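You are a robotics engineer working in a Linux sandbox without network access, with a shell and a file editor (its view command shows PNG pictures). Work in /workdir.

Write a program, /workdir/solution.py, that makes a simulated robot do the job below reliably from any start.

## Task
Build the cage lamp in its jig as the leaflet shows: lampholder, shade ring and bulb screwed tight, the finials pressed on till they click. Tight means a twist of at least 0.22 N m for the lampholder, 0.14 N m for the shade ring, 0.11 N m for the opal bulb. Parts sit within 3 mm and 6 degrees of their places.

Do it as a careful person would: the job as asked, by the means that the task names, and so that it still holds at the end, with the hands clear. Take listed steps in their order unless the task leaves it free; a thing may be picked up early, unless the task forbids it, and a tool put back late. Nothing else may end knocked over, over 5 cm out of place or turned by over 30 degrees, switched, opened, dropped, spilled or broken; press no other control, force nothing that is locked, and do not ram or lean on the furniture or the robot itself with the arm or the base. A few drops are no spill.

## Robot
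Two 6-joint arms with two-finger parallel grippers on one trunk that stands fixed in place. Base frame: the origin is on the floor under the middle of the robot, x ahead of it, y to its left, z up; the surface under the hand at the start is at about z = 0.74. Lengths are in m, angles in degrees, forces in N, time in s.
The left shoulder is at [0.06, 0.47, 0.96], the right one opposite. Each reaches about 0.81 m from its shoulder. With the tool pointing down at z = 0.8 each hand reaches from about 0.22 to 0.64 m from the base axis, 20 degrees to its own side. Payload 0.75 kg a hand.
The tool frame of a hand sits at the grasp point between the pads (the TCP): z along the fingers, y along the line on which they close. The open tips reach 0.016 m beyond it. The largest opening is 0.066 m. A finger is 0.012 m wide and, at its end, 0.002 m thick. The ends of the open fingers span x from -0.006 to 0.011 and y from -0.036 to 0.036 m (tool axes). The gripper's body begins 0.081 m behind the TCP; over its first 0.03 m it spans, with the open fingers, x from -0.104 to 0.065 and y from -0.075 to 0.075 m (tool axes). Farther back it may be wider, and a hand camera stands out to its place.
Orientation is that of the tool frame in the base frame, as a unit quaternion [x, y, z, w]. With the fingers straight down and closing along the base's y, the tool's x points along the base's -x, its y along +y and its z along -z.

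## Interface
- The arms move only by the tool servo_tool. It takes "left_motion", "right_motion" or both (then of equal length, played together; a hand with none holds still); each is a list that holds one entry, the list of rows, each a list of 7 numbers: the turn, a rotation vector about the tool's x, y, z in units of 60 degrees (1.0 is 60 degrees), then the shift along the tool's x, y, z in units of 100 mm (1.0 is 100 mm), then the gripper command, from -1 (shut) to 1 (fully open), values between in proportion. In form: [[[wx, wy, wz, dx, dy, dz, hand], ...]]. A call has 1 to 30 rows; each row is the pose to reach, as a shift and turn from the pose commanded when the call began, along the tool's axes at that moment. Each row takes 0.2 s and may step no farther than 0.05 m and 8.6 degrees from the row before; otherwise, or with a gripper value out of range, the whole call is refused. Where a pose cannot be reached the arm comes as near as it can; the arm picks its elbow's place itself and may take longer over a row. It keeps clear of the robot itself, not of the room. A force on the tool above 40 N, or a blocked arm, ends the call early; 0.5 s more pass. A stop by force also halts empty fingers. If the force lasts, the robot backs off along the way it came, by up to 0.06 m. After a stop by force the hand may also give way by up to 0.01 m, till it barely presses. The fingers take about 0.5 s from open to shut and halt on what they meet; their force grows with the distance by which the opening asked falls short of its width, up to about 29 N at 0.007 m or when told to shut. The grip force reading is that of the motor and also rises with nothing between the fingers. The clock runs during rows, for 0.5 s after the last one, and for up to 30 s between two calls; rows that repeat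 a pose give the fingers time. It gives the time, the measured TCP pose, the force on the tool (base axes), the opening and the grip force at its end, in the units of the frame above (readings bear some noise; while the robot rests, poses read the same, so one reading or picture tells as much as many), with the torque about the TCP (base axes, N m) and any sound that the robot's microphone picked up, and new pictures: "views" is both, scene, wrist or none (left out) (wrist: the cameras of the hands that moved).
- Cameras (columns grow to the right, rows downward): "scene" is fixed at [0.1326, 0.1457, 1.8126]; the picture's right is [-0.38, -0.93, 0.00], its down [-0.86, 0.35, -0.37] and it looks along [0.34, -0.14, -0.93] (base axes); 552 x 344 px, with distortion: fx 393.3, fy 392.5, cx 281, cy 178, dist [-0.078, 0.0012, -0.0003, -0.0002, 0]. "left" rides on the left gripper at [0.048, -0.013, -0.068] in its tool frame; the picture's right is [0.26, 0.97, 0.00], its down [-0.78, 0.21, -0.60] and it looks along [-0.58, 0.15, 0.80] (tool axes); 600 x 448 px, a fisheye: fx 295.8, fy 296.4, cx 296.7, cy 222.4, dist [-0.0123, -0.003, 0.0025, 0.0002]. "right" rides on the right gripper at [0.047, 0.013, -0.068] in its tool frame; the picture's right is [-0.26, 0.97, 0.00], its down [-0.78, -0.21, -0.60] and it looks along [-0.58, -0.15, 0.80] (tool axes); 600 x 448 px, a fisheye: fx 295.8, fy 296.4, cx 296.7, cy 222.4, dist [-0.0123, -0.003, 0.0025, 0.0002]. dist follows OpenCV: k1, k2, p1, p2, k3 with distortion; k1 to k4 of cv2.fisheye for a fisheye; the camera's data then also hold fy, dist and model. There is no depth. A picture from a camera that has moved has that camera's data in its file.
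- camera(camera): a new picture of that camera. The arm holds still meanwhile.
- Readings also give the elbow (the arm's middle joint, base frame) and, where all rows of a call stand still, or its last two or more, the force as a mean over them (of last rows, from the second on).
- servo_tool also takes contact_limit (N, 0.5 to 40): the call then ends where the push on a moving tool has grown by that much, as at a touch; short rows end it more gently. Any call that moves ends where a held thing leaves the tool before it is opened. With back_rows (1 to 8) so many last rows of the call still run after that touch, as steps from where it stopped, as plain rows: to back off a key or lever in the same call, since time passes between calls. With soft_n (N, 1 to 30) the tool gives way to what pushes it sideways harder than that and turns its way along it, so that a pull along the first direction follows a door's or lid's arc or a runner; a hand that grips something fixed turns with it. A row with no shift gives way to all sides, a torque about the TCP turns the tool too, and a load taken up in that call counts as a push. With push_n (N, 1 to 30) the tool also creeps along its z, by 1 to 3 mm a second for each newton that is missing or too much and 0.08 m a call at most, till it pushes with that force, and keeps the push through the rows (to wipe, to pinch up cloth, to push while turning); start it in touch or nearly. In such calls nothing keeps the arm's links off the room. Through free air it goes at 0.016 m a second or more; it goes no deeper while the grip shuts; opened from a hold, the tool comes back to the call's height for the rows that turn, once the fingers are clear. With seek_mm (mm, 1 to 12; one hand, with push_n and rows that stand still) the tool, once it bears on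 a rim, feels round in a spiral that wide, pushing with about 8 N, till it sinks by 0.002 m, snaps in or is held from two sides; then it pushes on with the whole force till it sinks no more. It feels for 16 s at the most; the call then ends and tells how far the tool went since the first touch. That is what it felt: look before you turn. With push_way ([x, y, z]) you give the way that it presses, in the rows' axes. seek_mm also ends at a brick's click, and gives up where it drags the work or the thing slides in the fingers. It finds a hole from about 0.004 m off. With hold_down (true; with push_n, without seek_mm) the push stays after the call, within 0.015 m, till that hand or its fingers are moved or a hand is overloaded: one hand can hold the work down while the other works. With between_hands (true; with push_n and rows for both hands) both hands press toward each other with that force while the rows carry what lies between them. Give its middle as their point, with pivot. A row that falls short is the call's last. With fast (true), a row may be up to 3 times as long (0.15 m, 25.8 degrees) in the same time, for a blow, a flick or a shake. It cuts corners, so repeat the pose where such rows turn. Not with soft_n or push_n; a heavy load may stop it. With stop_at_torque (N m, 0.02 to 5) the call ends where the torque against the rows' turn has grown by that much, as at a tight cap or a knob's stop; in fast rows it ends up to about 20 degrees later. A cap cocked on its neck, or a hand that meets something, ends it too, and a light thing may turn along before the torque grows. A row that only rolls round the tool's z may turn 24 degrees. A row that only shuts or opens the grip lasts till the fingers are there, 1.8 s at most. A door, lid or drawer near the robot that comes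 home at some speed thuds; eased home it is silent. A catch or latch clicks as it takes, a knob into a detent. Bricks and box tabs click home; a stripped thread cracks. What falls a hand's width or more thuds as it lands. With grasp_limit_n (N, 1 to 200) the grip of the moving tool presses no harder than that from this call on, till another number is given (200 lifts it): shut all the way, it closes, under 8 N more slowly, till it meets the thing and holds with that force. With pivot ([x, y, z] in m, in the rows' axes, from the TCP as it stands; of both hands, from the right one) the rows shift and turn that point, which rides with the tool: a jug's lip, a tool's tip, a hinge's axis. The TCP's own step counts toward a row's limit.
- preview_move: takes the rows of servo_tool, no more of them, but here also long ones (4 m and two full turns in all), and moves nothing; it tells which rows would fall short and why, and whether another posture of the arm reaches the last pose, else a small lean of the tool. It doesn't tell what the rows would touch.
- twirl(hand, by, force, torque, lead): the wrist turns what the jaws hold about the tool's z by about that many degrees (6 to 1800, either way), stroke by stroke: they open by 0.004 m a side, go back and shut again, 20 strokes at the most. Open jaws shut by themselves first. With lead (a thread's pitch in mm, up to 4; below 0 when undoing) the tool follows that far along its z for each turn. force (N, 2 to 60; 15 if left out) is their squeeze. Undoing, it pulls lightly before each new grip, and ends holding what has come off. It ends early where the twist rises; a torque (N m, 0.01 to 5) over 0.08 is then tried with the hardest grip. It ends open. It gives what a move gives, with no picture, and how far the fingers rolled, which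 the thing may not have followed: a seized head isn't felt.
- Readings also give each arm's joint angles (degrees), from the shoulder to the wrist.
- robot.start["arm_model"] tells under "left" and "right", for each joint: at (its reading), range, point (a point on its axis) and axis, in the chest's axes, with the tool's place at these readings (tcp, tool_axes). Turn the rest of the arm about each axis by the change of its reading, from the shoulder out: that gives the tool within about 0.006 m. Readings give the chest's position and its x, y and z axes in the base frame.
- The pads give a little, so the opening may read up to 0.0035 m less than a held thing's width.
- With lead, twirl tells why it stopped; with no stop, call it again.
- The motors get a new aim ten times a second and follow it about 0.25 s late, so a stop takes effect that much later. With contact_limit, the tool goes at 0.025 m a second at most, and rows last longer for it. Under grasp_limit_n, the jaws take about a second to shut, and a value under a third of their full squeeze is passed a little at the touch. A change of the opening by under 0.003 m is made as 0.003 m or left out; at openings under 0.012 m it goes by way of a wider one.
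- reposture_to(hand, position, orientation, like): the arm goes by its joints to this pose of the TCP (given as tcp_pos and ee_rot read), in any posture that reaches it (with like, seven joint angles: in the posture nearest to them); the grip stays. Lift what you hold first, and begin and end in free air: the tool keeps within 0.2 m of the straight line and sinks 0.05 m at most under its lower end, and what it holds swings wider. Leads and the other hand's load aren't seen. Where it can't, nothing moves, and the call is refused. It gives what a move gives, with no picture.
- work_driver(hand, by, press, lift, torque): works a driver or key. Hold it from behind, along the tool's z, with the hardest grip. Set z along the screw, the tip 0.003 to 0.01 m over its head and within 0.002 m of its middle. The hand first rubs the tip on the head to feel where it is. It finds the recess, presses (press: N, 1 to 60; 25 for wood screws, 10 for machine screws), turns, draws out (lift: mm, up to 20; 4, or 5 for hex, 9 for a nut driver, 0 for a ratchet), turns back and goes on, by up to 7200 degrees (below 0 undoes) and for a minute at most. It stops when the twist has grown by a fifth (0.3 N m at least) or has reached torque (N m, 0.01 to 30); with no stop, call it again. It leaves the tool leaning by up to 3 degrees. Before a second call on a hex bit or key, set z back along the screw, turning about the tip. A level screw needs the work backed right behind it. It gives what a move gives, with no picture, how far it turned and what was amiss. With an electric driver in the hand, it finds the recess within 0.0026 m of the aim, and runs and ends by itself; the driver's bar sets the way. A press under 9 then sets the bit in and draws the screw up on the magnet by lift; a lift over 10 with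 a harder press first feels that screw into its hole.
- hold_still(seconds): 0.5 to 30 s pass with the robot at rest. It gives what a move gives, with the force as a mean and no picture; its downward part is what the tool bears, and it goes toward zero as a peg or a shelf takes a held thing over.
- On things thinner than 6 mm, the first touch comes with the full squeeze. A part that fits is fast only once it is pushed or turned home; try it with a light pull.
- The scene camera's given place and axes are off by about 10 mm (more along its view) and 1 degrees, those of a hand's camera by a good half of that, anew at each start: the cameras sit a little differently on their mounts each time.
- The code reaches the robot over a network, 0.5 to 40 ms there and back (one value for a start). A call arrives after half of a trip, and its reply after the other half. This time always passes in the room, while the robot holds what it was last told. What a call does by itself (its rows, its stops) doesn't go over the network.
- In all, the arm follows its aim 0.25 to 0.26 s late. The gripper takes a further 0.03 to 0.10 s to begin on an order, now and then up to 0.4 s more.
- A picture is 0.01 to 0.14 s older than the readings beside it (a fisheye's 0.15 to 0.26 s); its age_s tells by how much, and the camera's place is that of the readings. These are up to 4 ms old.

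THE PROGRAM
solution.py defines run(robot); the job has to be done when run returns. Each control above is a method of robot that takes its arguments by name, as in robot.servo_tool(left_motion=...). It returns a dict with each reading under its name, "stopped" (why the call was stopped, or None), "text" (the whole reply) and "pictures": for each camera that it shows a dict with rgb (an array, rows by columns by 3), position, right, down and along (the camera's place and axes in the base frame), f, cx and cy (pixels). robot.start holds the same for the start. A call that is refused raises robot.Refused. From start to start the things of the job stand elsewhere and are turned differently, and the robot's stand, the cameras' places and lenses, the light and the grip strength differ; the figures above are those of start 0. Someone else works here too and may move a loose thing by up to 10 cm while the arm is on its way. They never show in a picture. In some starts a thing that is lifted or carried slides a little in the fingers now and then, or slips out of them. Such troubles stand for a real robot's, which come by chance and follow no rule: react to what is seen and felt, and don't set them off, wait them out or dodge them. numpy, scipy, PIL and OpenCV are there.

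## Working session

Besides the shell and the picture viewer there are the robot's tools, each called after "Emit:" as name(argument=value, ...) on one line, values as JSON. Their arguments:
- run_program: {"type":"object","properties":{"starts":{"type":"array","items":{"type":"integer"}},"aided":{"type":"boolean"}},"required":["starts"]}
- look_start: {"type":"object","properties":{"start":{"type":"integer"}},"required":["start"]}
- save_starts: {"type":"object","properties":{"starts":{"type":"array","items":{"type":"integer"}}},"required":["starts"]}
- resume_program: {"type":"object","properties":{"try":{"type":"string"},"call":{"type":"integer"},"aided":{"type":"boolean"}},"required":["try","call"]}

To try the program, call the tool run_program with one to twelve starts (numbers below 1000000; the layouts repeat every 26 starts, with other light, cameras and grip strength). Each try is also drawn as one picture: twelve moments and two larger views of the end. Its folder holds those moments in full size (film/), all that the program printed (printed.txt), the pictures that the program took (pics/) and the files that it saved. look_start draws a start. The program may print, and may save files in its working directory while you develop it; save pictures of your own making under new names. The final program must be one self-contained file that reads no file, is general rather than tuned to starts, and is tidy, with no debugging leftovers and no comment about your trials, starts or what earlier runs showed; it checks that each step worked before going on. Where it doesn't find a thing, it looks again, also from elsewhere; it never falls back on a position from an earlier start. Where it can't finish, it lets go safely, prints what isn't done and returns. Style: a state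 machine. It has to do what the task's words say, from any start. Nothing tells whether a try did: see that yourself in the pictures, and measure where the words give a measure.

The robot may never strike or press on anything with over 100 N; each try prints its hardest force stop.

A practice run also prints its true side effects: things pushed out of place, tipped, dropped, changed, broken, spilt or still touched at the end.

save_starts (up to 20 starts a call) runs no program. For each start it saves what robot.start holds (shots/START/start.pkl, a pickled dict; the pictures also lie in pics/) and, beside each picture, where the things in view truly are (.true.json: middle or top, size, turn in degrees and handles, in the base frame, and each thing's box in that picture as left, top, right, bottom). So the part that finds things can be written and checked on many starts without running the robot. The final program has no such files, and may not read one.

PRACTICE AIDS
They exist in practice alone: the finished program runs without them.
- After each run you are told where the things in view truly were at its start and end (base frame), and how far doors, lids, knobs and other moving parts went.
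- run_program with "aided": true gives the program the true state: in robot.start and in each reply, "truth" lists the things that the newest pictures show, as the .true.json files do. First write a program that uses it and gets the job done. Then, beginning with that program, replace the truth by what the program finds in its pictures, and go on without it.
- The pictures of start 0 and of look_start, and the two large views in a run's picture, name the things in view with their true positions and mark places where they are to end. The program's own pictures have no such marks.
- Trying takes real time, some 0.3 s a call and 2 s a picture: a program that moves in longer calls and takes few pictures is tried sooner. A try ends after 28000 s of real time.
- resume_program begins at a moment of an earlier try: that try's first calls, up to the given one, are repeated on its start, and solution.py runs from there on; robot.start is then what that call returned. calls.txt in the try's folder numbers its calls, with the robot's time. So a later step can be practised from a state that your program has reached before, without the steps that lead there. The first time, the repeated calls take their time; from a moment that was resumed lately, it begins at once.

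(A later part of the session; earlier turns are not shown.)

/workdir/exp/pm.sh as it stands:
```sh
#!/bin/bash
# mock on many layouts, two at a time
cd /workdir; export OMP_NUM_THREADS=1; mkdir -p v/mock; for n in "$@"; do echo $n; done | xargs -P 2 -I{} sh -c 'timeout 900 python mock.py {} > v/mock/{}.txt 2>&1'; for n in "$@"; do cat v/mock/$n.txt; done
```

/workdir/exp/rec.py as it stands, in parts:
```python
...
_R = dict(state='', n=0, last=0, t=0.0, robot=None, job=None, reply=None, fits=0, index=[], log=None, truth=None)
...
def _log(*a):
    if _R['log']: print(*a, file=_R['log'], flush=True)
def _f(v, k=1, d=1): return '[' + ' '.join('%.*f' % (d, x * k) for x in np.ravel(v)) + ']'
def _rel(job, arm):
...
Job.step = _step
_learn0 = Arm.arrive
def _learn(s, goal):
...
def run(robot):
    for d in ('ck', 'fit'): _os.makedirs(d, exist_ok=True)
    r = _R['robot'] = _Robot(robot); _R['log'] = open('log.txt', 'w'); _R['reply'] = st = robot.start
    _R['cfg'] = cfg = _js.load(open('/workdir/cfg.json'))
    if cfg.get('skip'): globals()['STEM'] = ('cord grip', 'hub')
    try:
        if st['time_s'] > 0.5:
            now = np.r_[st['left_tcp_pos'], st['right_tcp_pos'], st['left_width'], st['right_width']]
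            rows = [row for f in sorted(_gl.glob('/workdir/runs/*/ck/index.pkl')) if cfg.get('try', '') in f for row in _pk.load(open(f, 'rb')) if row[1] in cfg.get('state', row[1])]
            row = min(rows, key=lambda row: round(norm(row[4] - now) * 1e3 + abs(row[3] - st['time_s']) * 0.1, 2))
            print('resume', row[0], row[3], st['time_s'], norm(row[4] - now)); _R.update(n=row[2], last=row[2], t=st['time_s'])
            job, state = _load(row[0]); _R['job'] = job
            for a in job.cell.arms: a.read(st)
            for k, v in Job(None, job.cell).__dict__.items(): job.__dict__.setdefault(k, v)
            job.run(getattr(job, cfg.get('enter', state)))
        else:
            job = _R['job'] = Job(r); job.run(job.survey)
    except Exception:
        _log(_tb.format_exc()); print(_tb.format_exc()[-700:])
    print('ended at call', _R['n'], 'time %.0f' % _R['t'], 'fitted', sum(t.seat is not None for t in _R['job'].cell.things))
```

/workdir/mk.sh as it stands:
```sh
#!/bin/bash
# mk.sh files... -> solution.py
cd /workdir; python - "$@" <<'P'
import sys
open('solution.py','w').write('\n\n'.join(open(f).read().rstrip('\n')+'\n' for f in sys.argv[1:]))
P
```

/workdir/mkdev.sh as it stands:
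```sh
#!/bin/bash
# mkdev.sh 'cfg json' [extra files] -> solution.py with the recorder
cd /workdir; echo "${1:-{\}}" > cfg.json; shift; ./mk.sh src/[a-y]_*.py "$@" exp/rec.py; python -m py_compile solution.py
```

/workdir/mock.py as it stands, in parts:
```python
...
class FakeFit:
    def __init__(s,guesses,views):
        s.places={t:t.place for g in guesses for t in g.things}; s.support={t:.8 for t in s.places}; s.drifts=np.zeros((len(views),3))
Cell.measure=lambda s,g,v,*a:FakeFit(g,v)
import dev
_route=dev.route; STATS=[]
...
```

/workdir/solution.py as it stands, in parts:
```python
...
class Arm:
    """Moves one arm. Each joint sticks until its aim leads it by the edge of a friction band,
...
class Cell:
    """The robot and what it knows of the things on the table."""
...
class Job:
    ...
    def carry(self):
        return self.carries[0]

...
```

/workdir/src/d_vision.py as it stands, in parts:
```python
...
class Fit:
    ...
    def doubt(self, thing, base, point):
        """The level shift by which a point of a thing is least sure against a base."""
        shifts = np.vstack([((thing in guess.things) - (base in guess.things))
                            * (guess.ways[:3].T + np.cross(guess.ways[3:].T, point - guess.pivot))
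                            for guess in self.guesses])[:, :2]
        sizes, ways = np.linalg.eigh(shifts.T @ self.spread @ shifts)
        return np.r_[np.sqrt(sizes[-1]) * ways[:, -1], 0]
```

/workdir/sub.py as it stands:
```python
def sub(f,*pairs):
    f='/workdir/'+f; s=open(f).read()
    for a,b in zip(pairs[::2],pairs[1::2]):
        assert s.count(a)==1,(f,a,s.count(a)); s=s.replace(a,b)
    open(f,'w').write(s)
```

```bash
cd /workdir && cat src/d_vision.py dev.py lg.sh
```

```text
# --------------------------------------------------------------- measuring

def hidden(eye, points, spheres, depth):
    """Which points lie behind any of the spheres (rows of centre and radius)."""
    rays, ways = points - eye, spheres[:, :3] - eye
    far, near = norm(rays, axis=1), norm(ways, axis=1)
    rays, ways = rays / far[:, None], ways / near[:, None]
    size = np.arcsin(np.minimum(spheres[:, 3] / near, 1))
    middle = unit(rays.mean(0))
    reach = np.arccos(np.clip(rays @ middle, -1, 1)).max()
    keep = (np.arccos(np.clip(ways @ middle, -1, 1)) < reach + size) & (near < far.max()) & (size < 1.5)
    return ((rays @ ways[keep].T > np.cos(size[keep])) & (near[keep] < far[:, None] - depth)).any(1)


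def visible_edges(thing, place, eye, spheres, most):
    """The edge points of a thing that show from an eye, and which of them are outlines."""
    s = thing.shape
    sight = unit(apply(inverse(place), eye) - s.points)
    facing = (s.faces * sight[:, None]).sum(-1) > 0.02
    outline = (facing[:, 0] != facing[:, 1]) | (s.marked & facing[:, 0])
    keep = (outline | (facing.all(1) & s.sharp)) & (np.abs((s.ways * sight).sum(1)) < 0.93)
    index = np.flatnonzero(keep)
    index = index[np.unique(np.linspace(0, len(index) - 1, most).astype(int))]
    points = apply(place, s.points[index])
    own = np.c_[apply(place, s.beads), np.full(len(s.beads), 0.75 * BEAD)]
    depths = np.where(s.marked[index], 0.0005, 0.005)[:, None]
    index = index[~(hidden(eye, points, own, 0.007) | hidden(eye, points, spheres, depths))]
    return index, outline[index]


class Trace:
    """A thing's edges as one view should show them, and the steps in the picture across each."""

    PEAKS, ROUGHNESS = 5, 0.0002

    def __init__(self, view, thing, place, spheres, reach, most=300):
        s = thing.shape
        index, outline = visible_edges(thing, place, view.eye, np.vstack([spheres, view.robot]), most)
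        seen = view.inside(view.project(apply(place, s.points[index])), 6)
        index, self.outline = index[seen], outline[seen]
        self.points = apply(place, s.points[index])
        self.pixels = view.project(self.points)
        slopes = (view.project(self.points[:, None] + 1e-5 * np.eye(3)) - self.pixels[:, None]) / 1e-5
        along, out = (np.einsum("ni,nij->nj", v[index] @ place[:3, :3].T, slopes) for v in (s.ways, s.outward))
        along = unit(along)
        self.across = along[:, ::-1] * [1, -1]
        self.across *= np.where((self.across * out).sum(1) < 0, -1, 1)[:, None]
        self.slide = np.einsum("nij,nj->ni", slopes, self.across)
        self.scale = norm(self.slide, axis=1)
        self.steps, self.strengths = self.find_steps(view, along, reach, s.tones[index] * self.outline)
        self.strengths *= np.where(self.outline, 1, 0.5)[:, None]

    def find_steps(self, view, along, reach, tones):
        if not len(along):
            return np.zeros((2, 0, self.PEAKS))
        offsets = np.arange(-reach - 2, reach + 3)
        line = self.pixels[:, None] + offsets[:, None] * self.across[:, None]
        colours = sum(sample(view.rgb, line + k * along[:, None]) for k in (-1.2, 0, 1.2)) / 3
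        change = (colours[:, 2:] - colours[:, :-2]) / 2
        size = norm(change, axis=-1)
        contrast = norm(change / (colours[:, 1:-1] + 30), axis=-1)
        strength = contrast ** 2 / (contrast ** 2 + 0.06 ** 2)
        strength *= np.where((change @ [0, 1, 2]) * tones[:, None] > 0, 0.35, 1)
        before, here, after = size[:, :-2], size[:, 1:-1], size[:, 2:]
        strength = strength[:, 1:-1] * (here > before) * (here >= after)
        steps = offsets[2:-2] + (after - before) / np.maximum(4 * here - 2 * before - 2 * after, 1e-6)
        best = np.argsort(-strength, axis=1)[:, :self.PEAKS]
        return np.take_along_axis(np.clip(steps, -reach, reach), best, 1), np.take_along_axis(strength, best, 1)

    def agreement(self, offsets, width):
        """How well each step in the picture fits its edge, were the edges moved by offsets."""
        widths = np.hypot(width, self.ROUGHNESS * width ** 2 * self.scale)
        return self.strengths * np.exp(-0.5 * ((self.steps - offsets[:, None]) / widths[:, None]) ** 2)


def freedom(shift=0.0, tilt=0.0, spin=0.0, lift=0.0):
    """The ways that a thing may be off, as columns of twists about its middle: metres and degrees."""
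    return np.diag([shift, shift, lift, rad(tilt), rad(tilt), rad(spin)])


def swings(thing, point, axes, angles):
    """The freedom of a thing to swing by some degrees about each of three axes through a point."""
    turns = axes.T * rad(angles)[:, None]
    return np.hstack([np.cross(turns, thing.middle - point), turns]).T


class Guess:
    """Things that move as one within the freedom of the first, and how much of each way they have used."""

    def __init__(self, things, ways=freedom()):
        if len(things) == 1 and things[0].round:
            axis = things[0].place[:3, 2]
            ways = np.vstack([ways[:3], ways[3:] - np.outer(axis, axis @ ways[3:])])
        self.things, self.pivot = things, things[0].middle
        self.ways = ways[:, norm(ways, axis=0) > 1e-9]
        self.amounts = np.zeros(self.ways.shape[1])

    @property
    def move(self):
        twist = self.ways @ self.amounts
        return shifted(turned(np.eye(4), twist[3:], self.pivot), twist[:3])

    def traces(self, view, drift, screens, reach, most):
        return [Trace(view, thing, shifted(self.move @ thing.place, drift), screens[thing], reach, most)
                for thing in self.things]

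    def slopes(self, trace):
        """How far each edge point moves across its edge in the picture with each way."""
        return np.hstack([trace.slide, np.cross(trace.points - apply(self.move, self.pivot), trace.slide)]) @ self.ways

    def search(self, views, drifts, screens):
        """Takes the amounts, up to two or three, at which most edges meet steps."""
        scale = max(view.focal[0] / norm(view.eye - self.pivot) for view in views)
        slack = norm(self.ways[:3], axis=1).max() + self.things[0].shape.radius * norm(self.ways[3:], axis=1).max() / 2
        reach = int(np.clip(2.5 * slack * scale, 5, 40))
        traces = [trace for view, drift in zip(views, drifts)
                  for trace in self.traces(view, drift, screens, reach, 500 // max(2, len(views), len(self.things)))]
        slopes = np.float32(np.concatenate([self.slopes(trace) for trace in traces]))
        if len(slopes) < 8:
            return self.amounts
        grid, rows = np.arange(-reach - 4, reach + 4.5, 0.5), np.arange(len(slopes))
        steps, strengths = (np.concatenate([getattr(t, n) for t in traces]) for n in ("steps", "strengths"))
        chance = np.random.default_rng(0)
        tries = chance.normal(size=(2000, len(self.amounts)))
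        stride = 1 / np.sqrt((slopes ** 2).mean(0) * len(self.amounts) + 4)
        for width in np.geomspace(max(1.2, reach / 8), 1, 5):
            table = (strengths[..., None] * np.exp(-0.5 * ((steps[..., None] - grid) / width) ** 2)).max(1)
            cells = np.clip(2 * (np.float32(tries) @ slopes.T - grid[0]) + 0.5, 0, len(grid) - 1).astype(int)
            scores = table[rows, cells].mean(1) - (0.003 + 0.6 / len(slopes)) * (tries ** 2).sum(1)
            best = tries[np.argsort(-scores)[:40]]
            spread = 1.5 * width * stride * chance.normal(size=(800, len(stride)))
            tries = np.vstack([best, np.repeat(best, 20, 0) + spread])
        self.amounts = best[0]
        return self.amounts


class Fit:
    """Sets the poses of some things so that their edges agree with the views. Each view may have
    drifted a little, which the landmarks among the things tell."""

    def __init__(self, guesses, views, spheres_without, drift=0.0006, landmarks=()):
        self.guesses, self.views, self.drift = guesses, views, drift
        self.screens = {thing: spheres_without(thing) for guess in guesses for thing in guess.things}
        self.drifts = np.zeros((len(views), 3))
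        for k, view in enumerate(views if landmarks else ()):
            self.drifts[k] = drift * Guess(landmarks, freedom(drift, lift=drift)).search([view], [0], self.screens)
        for guess in guesses:
            if guess.ways.size:
                guess.search(views, self.drifts, self.screens)
        for _ in range(2):
            self.refine()
        self.places = {thing: guess.move @ thing.place for guess in guesses for thing in guess.things}

    def refine(self):
        state = np.concatenate([guess.amounts for guess in self.guesses] + [self.drifts.ravel() / self.drift])
        ends = np.cumsum([0] + [len(guess.amounts) for guess in self.guesses] + [3] * len(self.views))
        blocks = []
        for k, guess in enumerate(self.guesses):
            for n, (view, drift) in enumerate(zip(self.views, self.drifts), len(self.guesses)):
                reach = int(np.clip(0.003 * view.focal[0] / norm(view.eye - guess.pivot), 6, 14))
                for thing, trace in zip(guess.things, guess.traces(view, drift, self.screens, reach, 300)):
                    slopes = np.zeros((len(trace.points), len(state)))
                    slopes[:, ends[k]:ends[k + 1]] = guess.slopes(trace)
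                    slopes[:, ends[n]:ends[n + 1]] = trace.slide * self.drift
                    blocks.append((thing, trace, slopes))
        change = np.zeros(len(state))
        for width in (2, 2, 1.5, 1.2, 1, 0.8, 0.8, 0.8):
            normal, pull = np.eye(len(state)), -state
            for _, trace, slopes in blocks:
                fits = trace.agreement(slopes @ change, width)
                weights = 0.4 * trace.strengths * fits / (fits.sum(1, keepdims=True) + 0.1)
                weights /= 1 + (trace.ROUGHNESS * trace.scale[:, None]) ** 2
                normal += slopes.T @ (slopes * weights.sum(1)[:, None])
                pull += slopes.T @ (weights * trace.steps).sum(1)
            change = np.linalg.solve(normal, pull)
        for k, guess in enumerate(self.guesses):
            guess.amounts = (state + change)[ends[k]:ends[k + 1]]
        self.drifts = (state + change)[ends[len(self.guesses)]:].reshape(-1, 3) * self.drift
        self.spread = np.linalg.inv(normal)[:ends[len(self.guesses)], :ends[len(self.guesses)]]
        self.seen, met = Counter(), Counter()
        for thing, trace, slopes in blocks:
            self.seen[thing] += trace.outline.sum()
            met[thing] += trace.agreement(slopes @ change, 1.2).max(1)[trace.outline].sum()
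        self.support = {thing: met[thing] / (count + 3) for thing, count in self.seen.items()}

    def doubt(self, thing, base, point):
        """The level shift by which a point of a thing is least sure against a base."""
        shifts = np.vstack([((thing in guess.things) - (base in guess.things))
                            * (guess.ways[:3].T + np.cross(guess.ways[3:].T, point - guess.pivot))
                            for guess in self.guesses])[:, :2]
        sizes, ways = np.linalg.eigh(shifts.T @ self.spread @ shifts)
        return np.r_[np.sqrt(sizes[-1]) * ways[:, -1], 0]
import glob,pickle,time,sys,os
for f in sorted(glob.glob('/workdir/src/[a-y]_*.py')): exec(compile(open(f).read(),f,'exec'))
np.set_printoptions(linewidth=220,suppress=True,precision=2)
def old_views(run,links,tags=None):
    L=[o for o in pickle.load(open(run+'/log.pkl','rb')) if o['pictures'] and 'time_s' in o and (tags is None or o['tag'] in tags)]
    for s,l in links.items():
        if l.mount is None:
            m=[inverse(told_pose(o,s))@told_camera(o['pictures'][s]) for o in L if o['side']==s]
            l.mount=pose(np.mean([a[:3,3] for a in m],0),Rotation.from_matrix([a[:3,:3] for a in m]).mean().as_matrix())
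    V=[]
    for o in L:
        v=View(links[o['side']],o['pictures'][o['side']],o[o['side']+'_width']); v.o=o; V.append(v)
    return V
def show_err(l):
    e=l.errors; print(l.side,'off',np.degrees(e[:6]),'tilt',np.degrees(e[6:8]),'shift',e[8:11]*1e3,'cam',np.degrees(e[11:14]),e[14:]*1e3)
def plane(v,o,u,w,half,size=500,gamma=0.7,tick=0.01,hw=None):
    """picture of plane through o; u right, w up"""
    hw=hw or half; n=int(size*hw/half)
    a=(np.arange(n)+0.5)/n*2*hw-hw; b=(np.arange(size)+0.5)/size*2*half-half
    P=np.array(o)+a[None,:,None]*np.array(u)-b[:,None,None]*np.array(w)
    px=v.project(P).astype(np.float32); im=cv2.remap(v.rgb,px,None,cv2.INTER_CUBIC)
    im=np.ascontiguousarray((255*(np.clip(im,0,255)/255)**gamma).astype(np.uint8)[...,::-1]); ov=im.copy()
    for k in range(-int(max(half,hw)/tick),int(max(half,hw)/tick)+1):
        x=int((k*tick+hw)/(2*hw)*n); y=int((half-k*tick)/(2*half)*size); c=(0,0,255) if k==0 else (255,100,0)
        cv2.line(ov,(x,0),(x,size),c); cv2.line(ov,(0,y),(n,y),c)
        if k%(1 if half/tick<7 else 2)==0:
            cv2.putText(im,'%g'%round(k*tick*1e3),(x+2,12),0,0.4,(0,120,0)); cv2.putText(im,'%g'%round(k*tick*1e3),(2,y-2),0,0.4,(0,120,0))
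    return cv2.addWeighted(im,0.7,ov,0.3,0)
def grid(ims,cols,out='/workdir/v/a.png'):
    h=max(i.shape[0] for i in ims); w=max(i.shape[1] for i in ims)
    ims=[np.pad(i,((0,h-i.shape[0]),(0,w-i.shape[1]),(0,0))) for i in ims]
    while len(ims)%cols: ims.append(ims[0]*0)
    cv2.imwrite(out,np.vstack([np.hstack(ims[i:i+cols]) for i in range(0,len(ims),cols)]))
def boxc(lo,hi): return np.array([[x,y,z] for x in (lo[0],hi[0]) for y in (lo[1],hi[1]) for z in (lo[2],hi[2])])
def cal0():
    links,nud=pickle.load(open('/workdir/cal0.pkl','rb')); V=old_views('/workdir/runs/003_start0',links,['look'])
    for v,n in zip(V,nud): v.nudge=n; v.locate()
    return links,V
def top(v,c,half,**k): return plane(v,c,[0,-1,0],[1,0,0],half,**k)
def side(v,c,half,**k):
    d=unit((np.array(c)-v.eye)*[1,1,0]); return plane(v,c,np.cross(d,UP),UP,half,**k)
class T0:
    def __init__(s,shape,place): s.shape,s.place=shape,place
NONE=np.zeros((0,4))
def overlay(v,things,half=None,size=600,centre=None,gamma=0.7,spheres=NONE,draw=True,robot=False):
    c=v.project(apply(things[0].place,things[0].shape.middle) if centre is None else np.array(centre))
    if half is None: half=1.15*things[0].shape.radius*v.focal[0]/norm(v.eye-apply(things[0].place,things[0].shape.middle))+6
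    k=size/2/half; M=np.array([[-k,0,size/2+k*c[0]],[0,-k,size/2+k*c[1]]])
    im=cv2.warpAffine(v.rgb,M,(size,size),flags=cv2.INTER_CUBIC)
    im=np.ascontiguousarray((255*(np.clip(im,0,255)/255)**gamma).astype(np.uint8)[...,::-1])
    if draw:
      for t in things:
        tr=Trace(v,t,t.place,spheres(t) if callable(spheres) else spheres,4,600); a=tr.agreement(np.zeros(len(tr.points)),1.2).max(1,initial=0)/np.where(tr.outline,1,.5)
        for p,o,g in zip(tr.pixels@M[:,:2].T+M[:,2],tr.outline,a):
            cv2.circle(im,(int(p[0]*8),int(p[1]*8)),10,((0,255,0) if g>0.4 else (0,0,255)) if o else (255,200,0),-1,cv2.LINE_AA,3)
    if robot:
        for s in v.robot:
            d=norm(s[:3]-v.eye)
            if d<s[3]*1.2 or (s[:3]-v.eye)@v.camera[:3,2]<0.2*d: continue
            p=M@np.r_[v.project(s[:3]),1]; cv2.circle(im,(int(p[0]),int(p[1])),int(k*v.focal[0]*np.arcsin(s[3]/d)),(255,0,255),1,cv2.LINE_AA)
    return im
import json
class Fake:
    pass
def survey(run,cal=True):
    if isinstance(run,int): run=sorted(glob.glob('/workdir/runs/*_start%d/log.pkl'%run),key=lambda f:'007' not in f and '008' not in f)[0][:-8]
    L=pickle.load(open(run+'/log.pkl','rb')); c=Fake(); c.arms=[Arm(c,k) for k in SIDES]; V=[]
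    for a in c.arms:
        m=[inverse(told_pose(o,a.side))@told_camera(o['pictures'][a.side]) for o in L if o['side']==a.side]
        a.linkage.mount=pose(np.mean([x[:3,3] for x in m],0),Rotation.from_matrix([x[:3,:3] for x in m]).mean().as_matrix())
    done=cal and os.path.exists(run+'/cal.pkl')
    if done:
        err,nud=pickle.load(open(run+'/cal.pkl','rb'))
        for a,e in zip(c.arms,err): a.linkage.errors=e
    for o in L:
        for a in c.arms: a.read(o)
        a=c.arms[o['side']=='right']; V.append(View(a,o['pictures'][a.side]))
    if done:
        for v,n in zip(V,nud): v.nudge=n; v.locate()
    elif cal:
        for cell,reach in ((0.002,20),(0.0015,6),(0.00125,3)): n=calibrate(V,cell,reach)
        print(run,n)
        pickle.dump(([a.linkage.errors for a in c.arms],[v.nudge for v in V]),open(run+'/cal.pkl','wb'))
    return c,V
def truth(n):
    T={}
    for f in glob.glob('/workdir/shots/%d/pics/*.true.json'%(n%26)):
        d=json.load(open(f))
        for t in (d if isinstance(d,list) else d['things']): T[(t['name'],tuple(t['centre']))]=t
    return list(T.values())
def bgr(v,gamma=0.8): return np.ascontiguousarray((255*(np.clip(v.rgb,0,255)/255)**gamma).astype(np.uint8)[::-1,::-1,::-1])
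RUNS=[0,2,3,4,7,8,9,10,16,19,21,23]
#!/bin/bash
# lg.sh RUN from to  (call numbers) compact log
awk -v a=$2 -v b=$3 '/^  [0-9]+ /{n=$1} n>=a && n<=b' runs/$1/log.txt | grep -v " camera " | sed -E 's/ [0-9.]+s servo//; s/ *stops so far.*//; s/, cpu.*//; s/hardest press.*//; s/ \| cord grip [0-9.\/]+//; s/grasp_limit_n=200//; s/the commanded pose is now.*//' | cut -c1-${4:-200}
```

```bash
cd /workdir && export OMP_NUM_THREADS=1 && python - <<'P'
from sub import sub
sub('mock.py', "s.drifts=np.zeros((len(views),3))\n", "s.drifts=np.zeros((len(views),3))\n    def doubt(s,*a): return np.array([.0003,0,0])\n")
sub('exp/rec.py', "_R['cfg'] = cfg = _js.load(open('/workdir/cfg.json'))", "_R['cfg'] = cfg = _js.loads(_CFG)")
sub('exp/rec.py', "_learn0 = Arm.arrive", """_gauge0 = Cell.gauge_load
def _gauge(s, carry, *a):
    _gauge0(s, carry, *a); _log('  GAUGED', _rel(_R['job'], carry.arm), 'doubt', _f(carry.doubt[:2], 1e3, 2))
Cell.gauge_load = _gauge
_learn0 = Arm.arrive""")
open('mkdev.sh','w').write('''#!/bin/bash
# mkdev.sh 'cfg json' [extra files] -> solution.py with the recorder
cd /workdir; echo "_CFG = '''+"'''"+'''${1:-{\\}}'''+"'''"+'''" > exp/cfg.py; shift; ./mk.sh src/[a-y]_*.py "$@" exp/cfg.py exp/rec.py; python -m py_compile solution.py
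''')
P
cat mkdev.sh; ./mkdev.sh '{}' && grep -n "_CFG" solution.py; ls shots/*/found.pkl | tr '\n' ' '; time exp/pm.sh 21 8
```

```text
#!/bin/bash
# mkdev.sh 'cfg json' [extra files] -> solution.py with the recorder
cd /workdir; echo "_CFG = '''${1:-{\}}'''" > exp/cfg.py; shift; ./mk.sh src/[a-y]_*.py "$@" exp/cfg.py exp/rec.py; python -m py_compile solution.py
2288:_CFG = '''{}'''
2413:    _R['cfg'] = cfg = _js.loads(_CFG)
shots/0/found.pkl shots/1/found.pkl shots/10/found.pkl shots/11/found.pkl shots/12/found.pkl shots/13/found.pkl shots/14/found.pkl shots/15/found.pkl shots/16/found.pkl shots/17/found.pkl shots/18/found.pkl shots/19/found.pkl shots/2/found.pkl shots/20/found.pkl shots/21/found.pkl shots/22/found.pkl shots/23/found.pkl shots/3/found.pkl shots/4/found.pkl shots/5/found.pkl shots/6/found.pkl shots/7/found.pkl shots/8/found.pkl shots/9/found.pkl The lamp is built.
21 [0.53 0.  ] cpu 77 sim 826 calls 303 pics 105  [tidy 5s] cord:r2.3(35>36) coll:r0.7(30>30) hub:r2.8(52>52) lamp:r1.3(36>36) slee:l0.9(40>40) shad:r2.2(36>36) bulb:r4.5(16>84) rib:l2.8(52>53) rib:l3.2(37>48)+r0.0(55>54) rib:l2.3(58>59) [bring 5s] rib:l3.1(41>52)+r0.0(38>36) rib:l3.0(57>54)+r0.0(42>41) rib:l2.9(41>35)+r0.0(38>36) hoop:r2.5(35>36) fini:r2.3(44>44) [choose 4s] fini:l2.2(44>44) fini:l2.0(0>0)* [choose 5s] fini:r0.4(30>30) fini:l0.8(30>30) fini:l1.1(40>40) fini:l0.6(24>24)
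   routes 87, 21s, slow: 5s/0.022/3/1.3 2s/0.022/3/1.4 4s/0.022/2/1.4 2s/0.022/3/2.0
8 SETBACK in bring no path was found for the left arm
8 [0.42 0.04] cpu 88 sim 732 calls 258 pics 91  fini:l0.0(12>12)* [tidy 7s] cord:r1.2(24>24) coll:l1.4(12>12) hub:l0.7(30>30) lamp:r0.9(30>30) slee:r0.7(30>30) shad:r1.3(30>30) bulb:r2.0(34>48) rib:l3.0(49>52) rib:l1.8(37>40) rib:l1.4(45>44) rib:l2.0(37>40) rib:l0.9(45>44) [bring 4s] rib:l3.2(62>51)+r0.0(32>30) [fetch 6s] hoop:r1.7(24>24) fini:l0.2(24>24) fini:r1.2(40>40) fini:l0.4(24>24) fini:l1.4(40>40)
   routes 78, 39s, slow: 4s/0.022/3/1.4 4s/0.022/3/1.4 3s/0.022/-1/0.0 3s/0.022/3/1.4 4s/0.022/3/1.8 3s/0.022/-1/0.0 4s/0.008/-1/0.0 4s/0.002/-1/0.0
real	1m29.364s
user	2m40.671s
sys	0m0.645s
```

```bash
cd /workdir && cp -r src src_ctx10b && (nohup nice -n 19 exp/pm.sh 0 1 2 3 4 5 6 7 9 10 11 12 13 14 15 16 17 18 19 20 22 23 > v/pm_all.txt 2>&1 &)
```

```text
(no output)
```

Emit:
run_program(starts=[58,42,50,51])

```text
start 58: the program ran to its end; ended at 1854 s after 950 calls; force stops 1, the hardest at 40 N; side effects: none; picture: runs/019_start58/film.png
truly, at the start (base frame, m): cord grip middle [0.575, -0.345, 0.793], turned -90.0 degrees; lamp collar middle [0.398, 0.053, 0.748], turned -169.0 degrees; slotted hub middle [0.67, -0.049, 0.76], turned 100.0 degrees; brass sleeve middle [0.369, -0.355, 0.765], turned 20.0 degrees; cage rib middle [0.523, 0.265, 0.847], turned 0.0 degrees; cage rib middle [0.523, 0.215, 0.847], turned 0.0 degrees; cage rib middle [0.523, 0.165, 0.847], turned 0.0 degrees; cage rib middle [0.523, 0.115, 0.847], turned 0.0 degrees; cage rib middle [0.523, 0.065, 0.847], turned 0.0 degrees; cage rib middle [0.523, 0.015, 0.847], turned 0.0 degrees; cage hoop middle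 [0.428, -0.501, 0.754], turned -89.0 degrees; lampholder middle [0.569, -0.398, 0.792], turned -97.0 degrees; shade ring middle [0.575, -0.475, 0.77], turned -90.0 degrees; opal bulb middle [0.544, -0.264, 0.762], turned 157.0 degrees; brass finial middle [0.53, -0.058, 0.748], turned -125.0 degrees; brass finial middle [0.275, -0.13, 0.748], turned -150.0 degrees
truly, at the end (base frame, m): slotted hub middle [0.47, -0.15, 0.818], turned 29.0 degrees; brass sleeve middle [0.47, -0.15, 0.849], turned 62.0 degrees; cage rib middle [0.531, -0.116, 0.905], turned 29.0 degrees; cage rib middle [0.47, -0.08, 0.905], turned 89.0 degrees; cage rib middle [0.409, -0.184, 0.905], turned -151.0 degrees; cage rib middle [0.409, -0.114, 0.905], turned 149.0 degrees; cage rib middle [0.469, -0.22, 0.905], turned -91.0 degrees; cage rib middle [0.53, -0.186, 0.905], turned -31.0 degrees; cage hoop middle [0.47, -0.151, 0.996], turned -91.0 degrees; lampholder middle [0.47, -0.15, 0.866], turned -91.0 degrees; shade ring middle [0.47, -0.15, 0.88], turned 167.0 degrees; opal bulb middle [0.47, -0.151, 0.92], turned -64.0 degrees; brass finial middle [0.282, -0.009, 0.748], turned -35.0 degrees; brass finial middle [0.298, -0.227, 0.748], turned -147.0 degrees; brass finial middle [0.36, 0.008, 0.747], turned 133.0 degrees; brass finial middle [0.33, -0.136, 0.748], turned 16.0 degrees
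grasp: the right arm stopped in row 8 (right hand): the force on the tool passed its limit at 40 N (the readings are from after the stop); the commanded pose is now the measured one
press: the finial did not click
align: the finial is not seen in the hand
align: the finial is not seen in the hand
fetch: the finial is not where it was
back_off: the finial did not go in
back_off: the finial did not go in
fetch: the finial is not where it was
grasp: the fingers missed the finial
Not fitted: 5 x finial
ended at call 950 time 1854 fitted 15

start 42: the program ran to its end; ended at 2355 s after 1359 calls; force stops 0; side effects: none; picture: runs/019_start42/film.png
truly, at the start (base frame, m): cord grip middle [0.525, -0.245, 0.793], turned -90.0 degrees; lamp collar middle [0.271, -0.159, 0.748], turned -77.0 degrees; slotted hub middle [0.394, -0.19, 0.76], turned 154.0 degrees; brass sleeve middle [0.339, -0.065, 0.765], turned -161.0 degrees; cage rib middle [0.473, 0.365, 0.847], turned 0.0 degrees; cage rib middle [0.473, 0.315, 0.847], turned 0.0 degrees; cage rib middle [0.473, 0.265, 0.847], turned 0.0 degrees; cage rib middle [0.473, 0.215, 0.847], turned 0.0 degrees; cage rib middle [0.473, 0.165, 0.847], turned 0.0 degrees; cage rib middle [0.473, 0.115, 0.847], turned 0.0 degrees; cage hoop middle [0.37, -0.431, 0.754], turned -87.0 degrees; lampholder middle [0.525, -0.288, 0.783], turned -1.0 degrees; shade ring middle [0.525, -0.375, 0.77], turned -90.0 degrees; opal bulb middle [0.592, -0.297, 0.762], turned -124.0 degrees; brass finial middle [0.269, 0.19, 0.748], turned 25.0 degrees; brass finial middle [0.246, -0.068, 0.748], turned -50.0 degrees
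truly, at the end (base frame, m): slotted hub middle [0.42, -0.05, 0.818], turned -150.0 degrees; brass sleeve middle [0.421, -0.05, 0.849], turned 136.0 degrees; cage rib middle [0.481, -0.015, 0.905], turned 30.0 degrees; cage rib middle [0.421, 0.02, 0.905], turned 90.0 degrees; cage rib middle [0.359, -0.014, 0.905], turned 150.0 degrees; cage rib middle [0.359, -0.084, 0.905], turned -151.0 degrees; cage rib middle [0.419, -0.12, 0.905], turned -91.0 degrees; cage rib middle [0.48, -0.086, 0.905], turned -31.0 degrees; cage hoop middle [0.419, -0.05, 0.996], turned -151.0 degrees; lampholder middle [0.42, -0.05, 0.866], turned -82.0 degrees; shade ring middle [0.42, -0.05, 0.88], turned 150.0 degrees; opal bulb middle [0.421, -0.051, 0.92], turned -36.0 degrees; brass finial middle [0.35, -0.088, 1.007], turned 111.0 degrees; brass finial middle [0.489, -0.011, 1.007], turned 108.0 degrees; brass finial middle [0.419, -0.129, 1.007], turned -1.0 degrees; brass finial middle [0.352, -0.01, 1.007], turned 29.0 degrees
press: the finial did not click
align: the finial is not seen in the hand
probe: the right arm did not get to its goal
replan: the right arm did not get to its goal
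press: the finial did not click
press: the finial did not click
fetch: the finial is not where it was
The lamp is built.
ended at call 1358 time 2355 fitted 20

start 50: the program ran to its end; ended at 1745 s after 798 calls; force stops 0; side effects: none; picture: runs/019_start50/film.png
truly, at the start (base frame, m): cord grip middle [0.525, -0.245, 0.793], turned -90.0 degrees; lamp collar middle [0.517, -0.186, 0.748], turned 90.0 degrees; slotted hub middle [0.28, -0.009, 0.76], turned 31.0 degrees; brass sleeve middle [0.522, -0.104, 0.765], turned -23.0 degrees; cage rib middle [0.473, 0.365, 0.847], turned 0.0 degrees; cage rib middle [0.473, 0.315, 0.847], turned 0.0 degrees; cage rib middle [0.473, 0.265, 0.847], turned 0.0 degrees; cage rib middle [0.473, 0.215, 0.847], turned 0.0 degrees; cage rib middle [0.473, 0.165, 0.847], turned 0.0 degrees; cage rib middle [0.473, 0.115, 0.847], turned 0.0 degrees; cage hoop middle [0.388, -0.306, 0.75], turned -90.0 degrees; lampholder middle [0.534, -0.294, 0.792], turned -93.0 degrees; shade ring middle [0.525, -0.375, 0.77], turned -90.0 degrees; opal bulb middle [0.577, -0.484, 0.762], turned -164.0 degrees; brass finial middle [0.562, 0.329, 0.748], turned -110.0 degrees; brass finial middle [0.33, 0.109, 0.748], turned -10.0 degrees
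truly, at the end (base frame, m): slotted hub middle [0.42, -0.05, 0.818], turned 30.0 degrees; brass sleeve middle [0.42, -0.051, 0.849], turned -86.0 degrees; cage rib middle [0.481, -0.015, 0.905], turned 30.0 degrees; cage rib middle [0.42, 0.02, 0.905], turned 90.0 degrees; cage rib middle [0.359, -0.085, 0.905], turned -150.0 degrees; cage rib middle [0.359, -0.015, 0.905], turned 150.0 degrees; cage rib middle [0.42, -0.121, 0.905], turned -90.0 degrees; cage rib middle [0.481, -0.086, 0.905], turned -30.0 degrees; cage hoop middle [0.388, -0.306, 0.75], turned -90.0 degrees; lampholder middle [0.42, -0.05, 0.866], turned -65.0 degrees; shade ring middle [0.42, -0.05, 0.88], turned 137.0 degrees; opal bulb middle [0.421, -0.05, 0.92], turned 29.0 degrees; brass finial middle [0.562, 0.329, 0.748], turned -110.0 degrees; brass finial middle [0.33, 0.109, 0.748], turned -10.0 degrees; brass finial middle [0.258, 0.153, 0.748], turned -98.0 degrees; brass finial middle [0.543, 0.397, 0.748], turned 164.0 degrees
align: the bulb is not seen in the hand
align: the bulb is not seen in the hand
insert: the bulb did not go in
grasp: the fingers missed the rib
grasp: the fingers missed the rib
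grasp: the fingers missed the rib
grasp: the fingers missed the rib
back_off: the rib did not go in
bring: the left arm lost the rib
fetch: the right arm did not get to its goal
choose: no way was found to carry the hoop
choose: no way was found to carry the hoop
choose: no way was found to carry the hoop
choose: no way was found to carry the hoop
choose: no way was found to carry the hoop
choose: no way was found to carry the hoop
choose: no way was found to carry the hoop
choose: no way was found to carry the hoop
Not fitted: 1 x hoop, 6 x finial
ended at call 798 time 1745 fitted 13

start 51: the program ran to its end; ended at 1890 s after 804 calls; force stops 0; side effects: none; picture: runs/019_start51/film.png
truly, at the start (base frame, m): cord grip middle [0.575, -0.195, 0.793], turned -90.0 degrees; lamp collar middle [0.449, 0.091, 0.748], turned -61.0 degrees; slotted hub middle [0.378, -0.146, 0.76], turned 119.0 degrees; brass sleeve middle [0.317, -0.003, 0.765], turned -15.0 degrees; cage rib middle [0.523, 0.415, 0.847], turned 0.0 degrees; cage rib middle [0.523, 0.365, 0.847], turned 0.0 degrees; cage rib middle [0.523, 0.315, 0.847], turned 0.0 degrees; cage rib middle [0.523, 0.265, 0.847], turned 0.0 degrees; cage rib middle [0.523, 0.215, 0.847], turned 0.0 degrees; cage rib middle [0.523, 0.165, 0.847], turned 0.0 degrees; cage hoop middle [0.403, -0.38, 0.754], turned -89.0 degrees; lampholder middle [0.575, -0.243, 0.792], turned -101.0 degrees; shade ring middle [0.573, -0.339, 0.77], turned -89.0 degrees; opal bulb middle [0.577, -0.439, 0.762], turned 176.0 degrees; brass finial middle [0.304, 0.08, 0.748], turned -54.0 degrees; brass finial middle [0.296, 0.365, 0.748], turned 34.0 degrees
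truly, at the end (base frame, m): slotted hub middle [0.47, 0.0, 0.818], turned 89.0 degrees; brass sleeve middle [0.47, 0.0, 0.849], turned -31.0 degrees; cage rib middle [0.531, 0.034, 0.905], turned 29.0 degrees; cage rib middle [0.471, 0.07, 0.905], turned 89.0 degrees; cage rib middle [0.41, 0.035, 0.905], turned 150.0 degrees; cage rib middle [0.409, -0.034, 0.905], turned -151.0 degrees; cage rib middle [0.469, -0.07, 0.905], turned -91.0 degrees; cage rib middle [0.53, -0.036, 0.905], turned -31.0 degrees; cage hoop middle [0.47, 0.0, 0.996], turned -151.0 degrees; lampholder middle [0.47, 0.0, 0.866], turned -98.0 degrees; shade ring middle [0.47, 0.0, 0.88], turned 169.0 degrees; opal bulb middle [0.47, -0.001, 0.92], turned -105.0 degrees; brass finial middle [0.469, -0.079, 1.007], turned -69.0 degrees; brass finial middle [0.401, -0.039, 1.007], turned 167.0 degrees; brass finial middle [0.47, 0.079, 1.007], turned 3.0 degrees; brass finial middle [0.539, 0.039, 1.007], turned -14.0 degrees
back_off: the rib did not go in
fetch: the finial is not where it was
The lamp is built.
ended at call 804 time 1890 fitted 20
```

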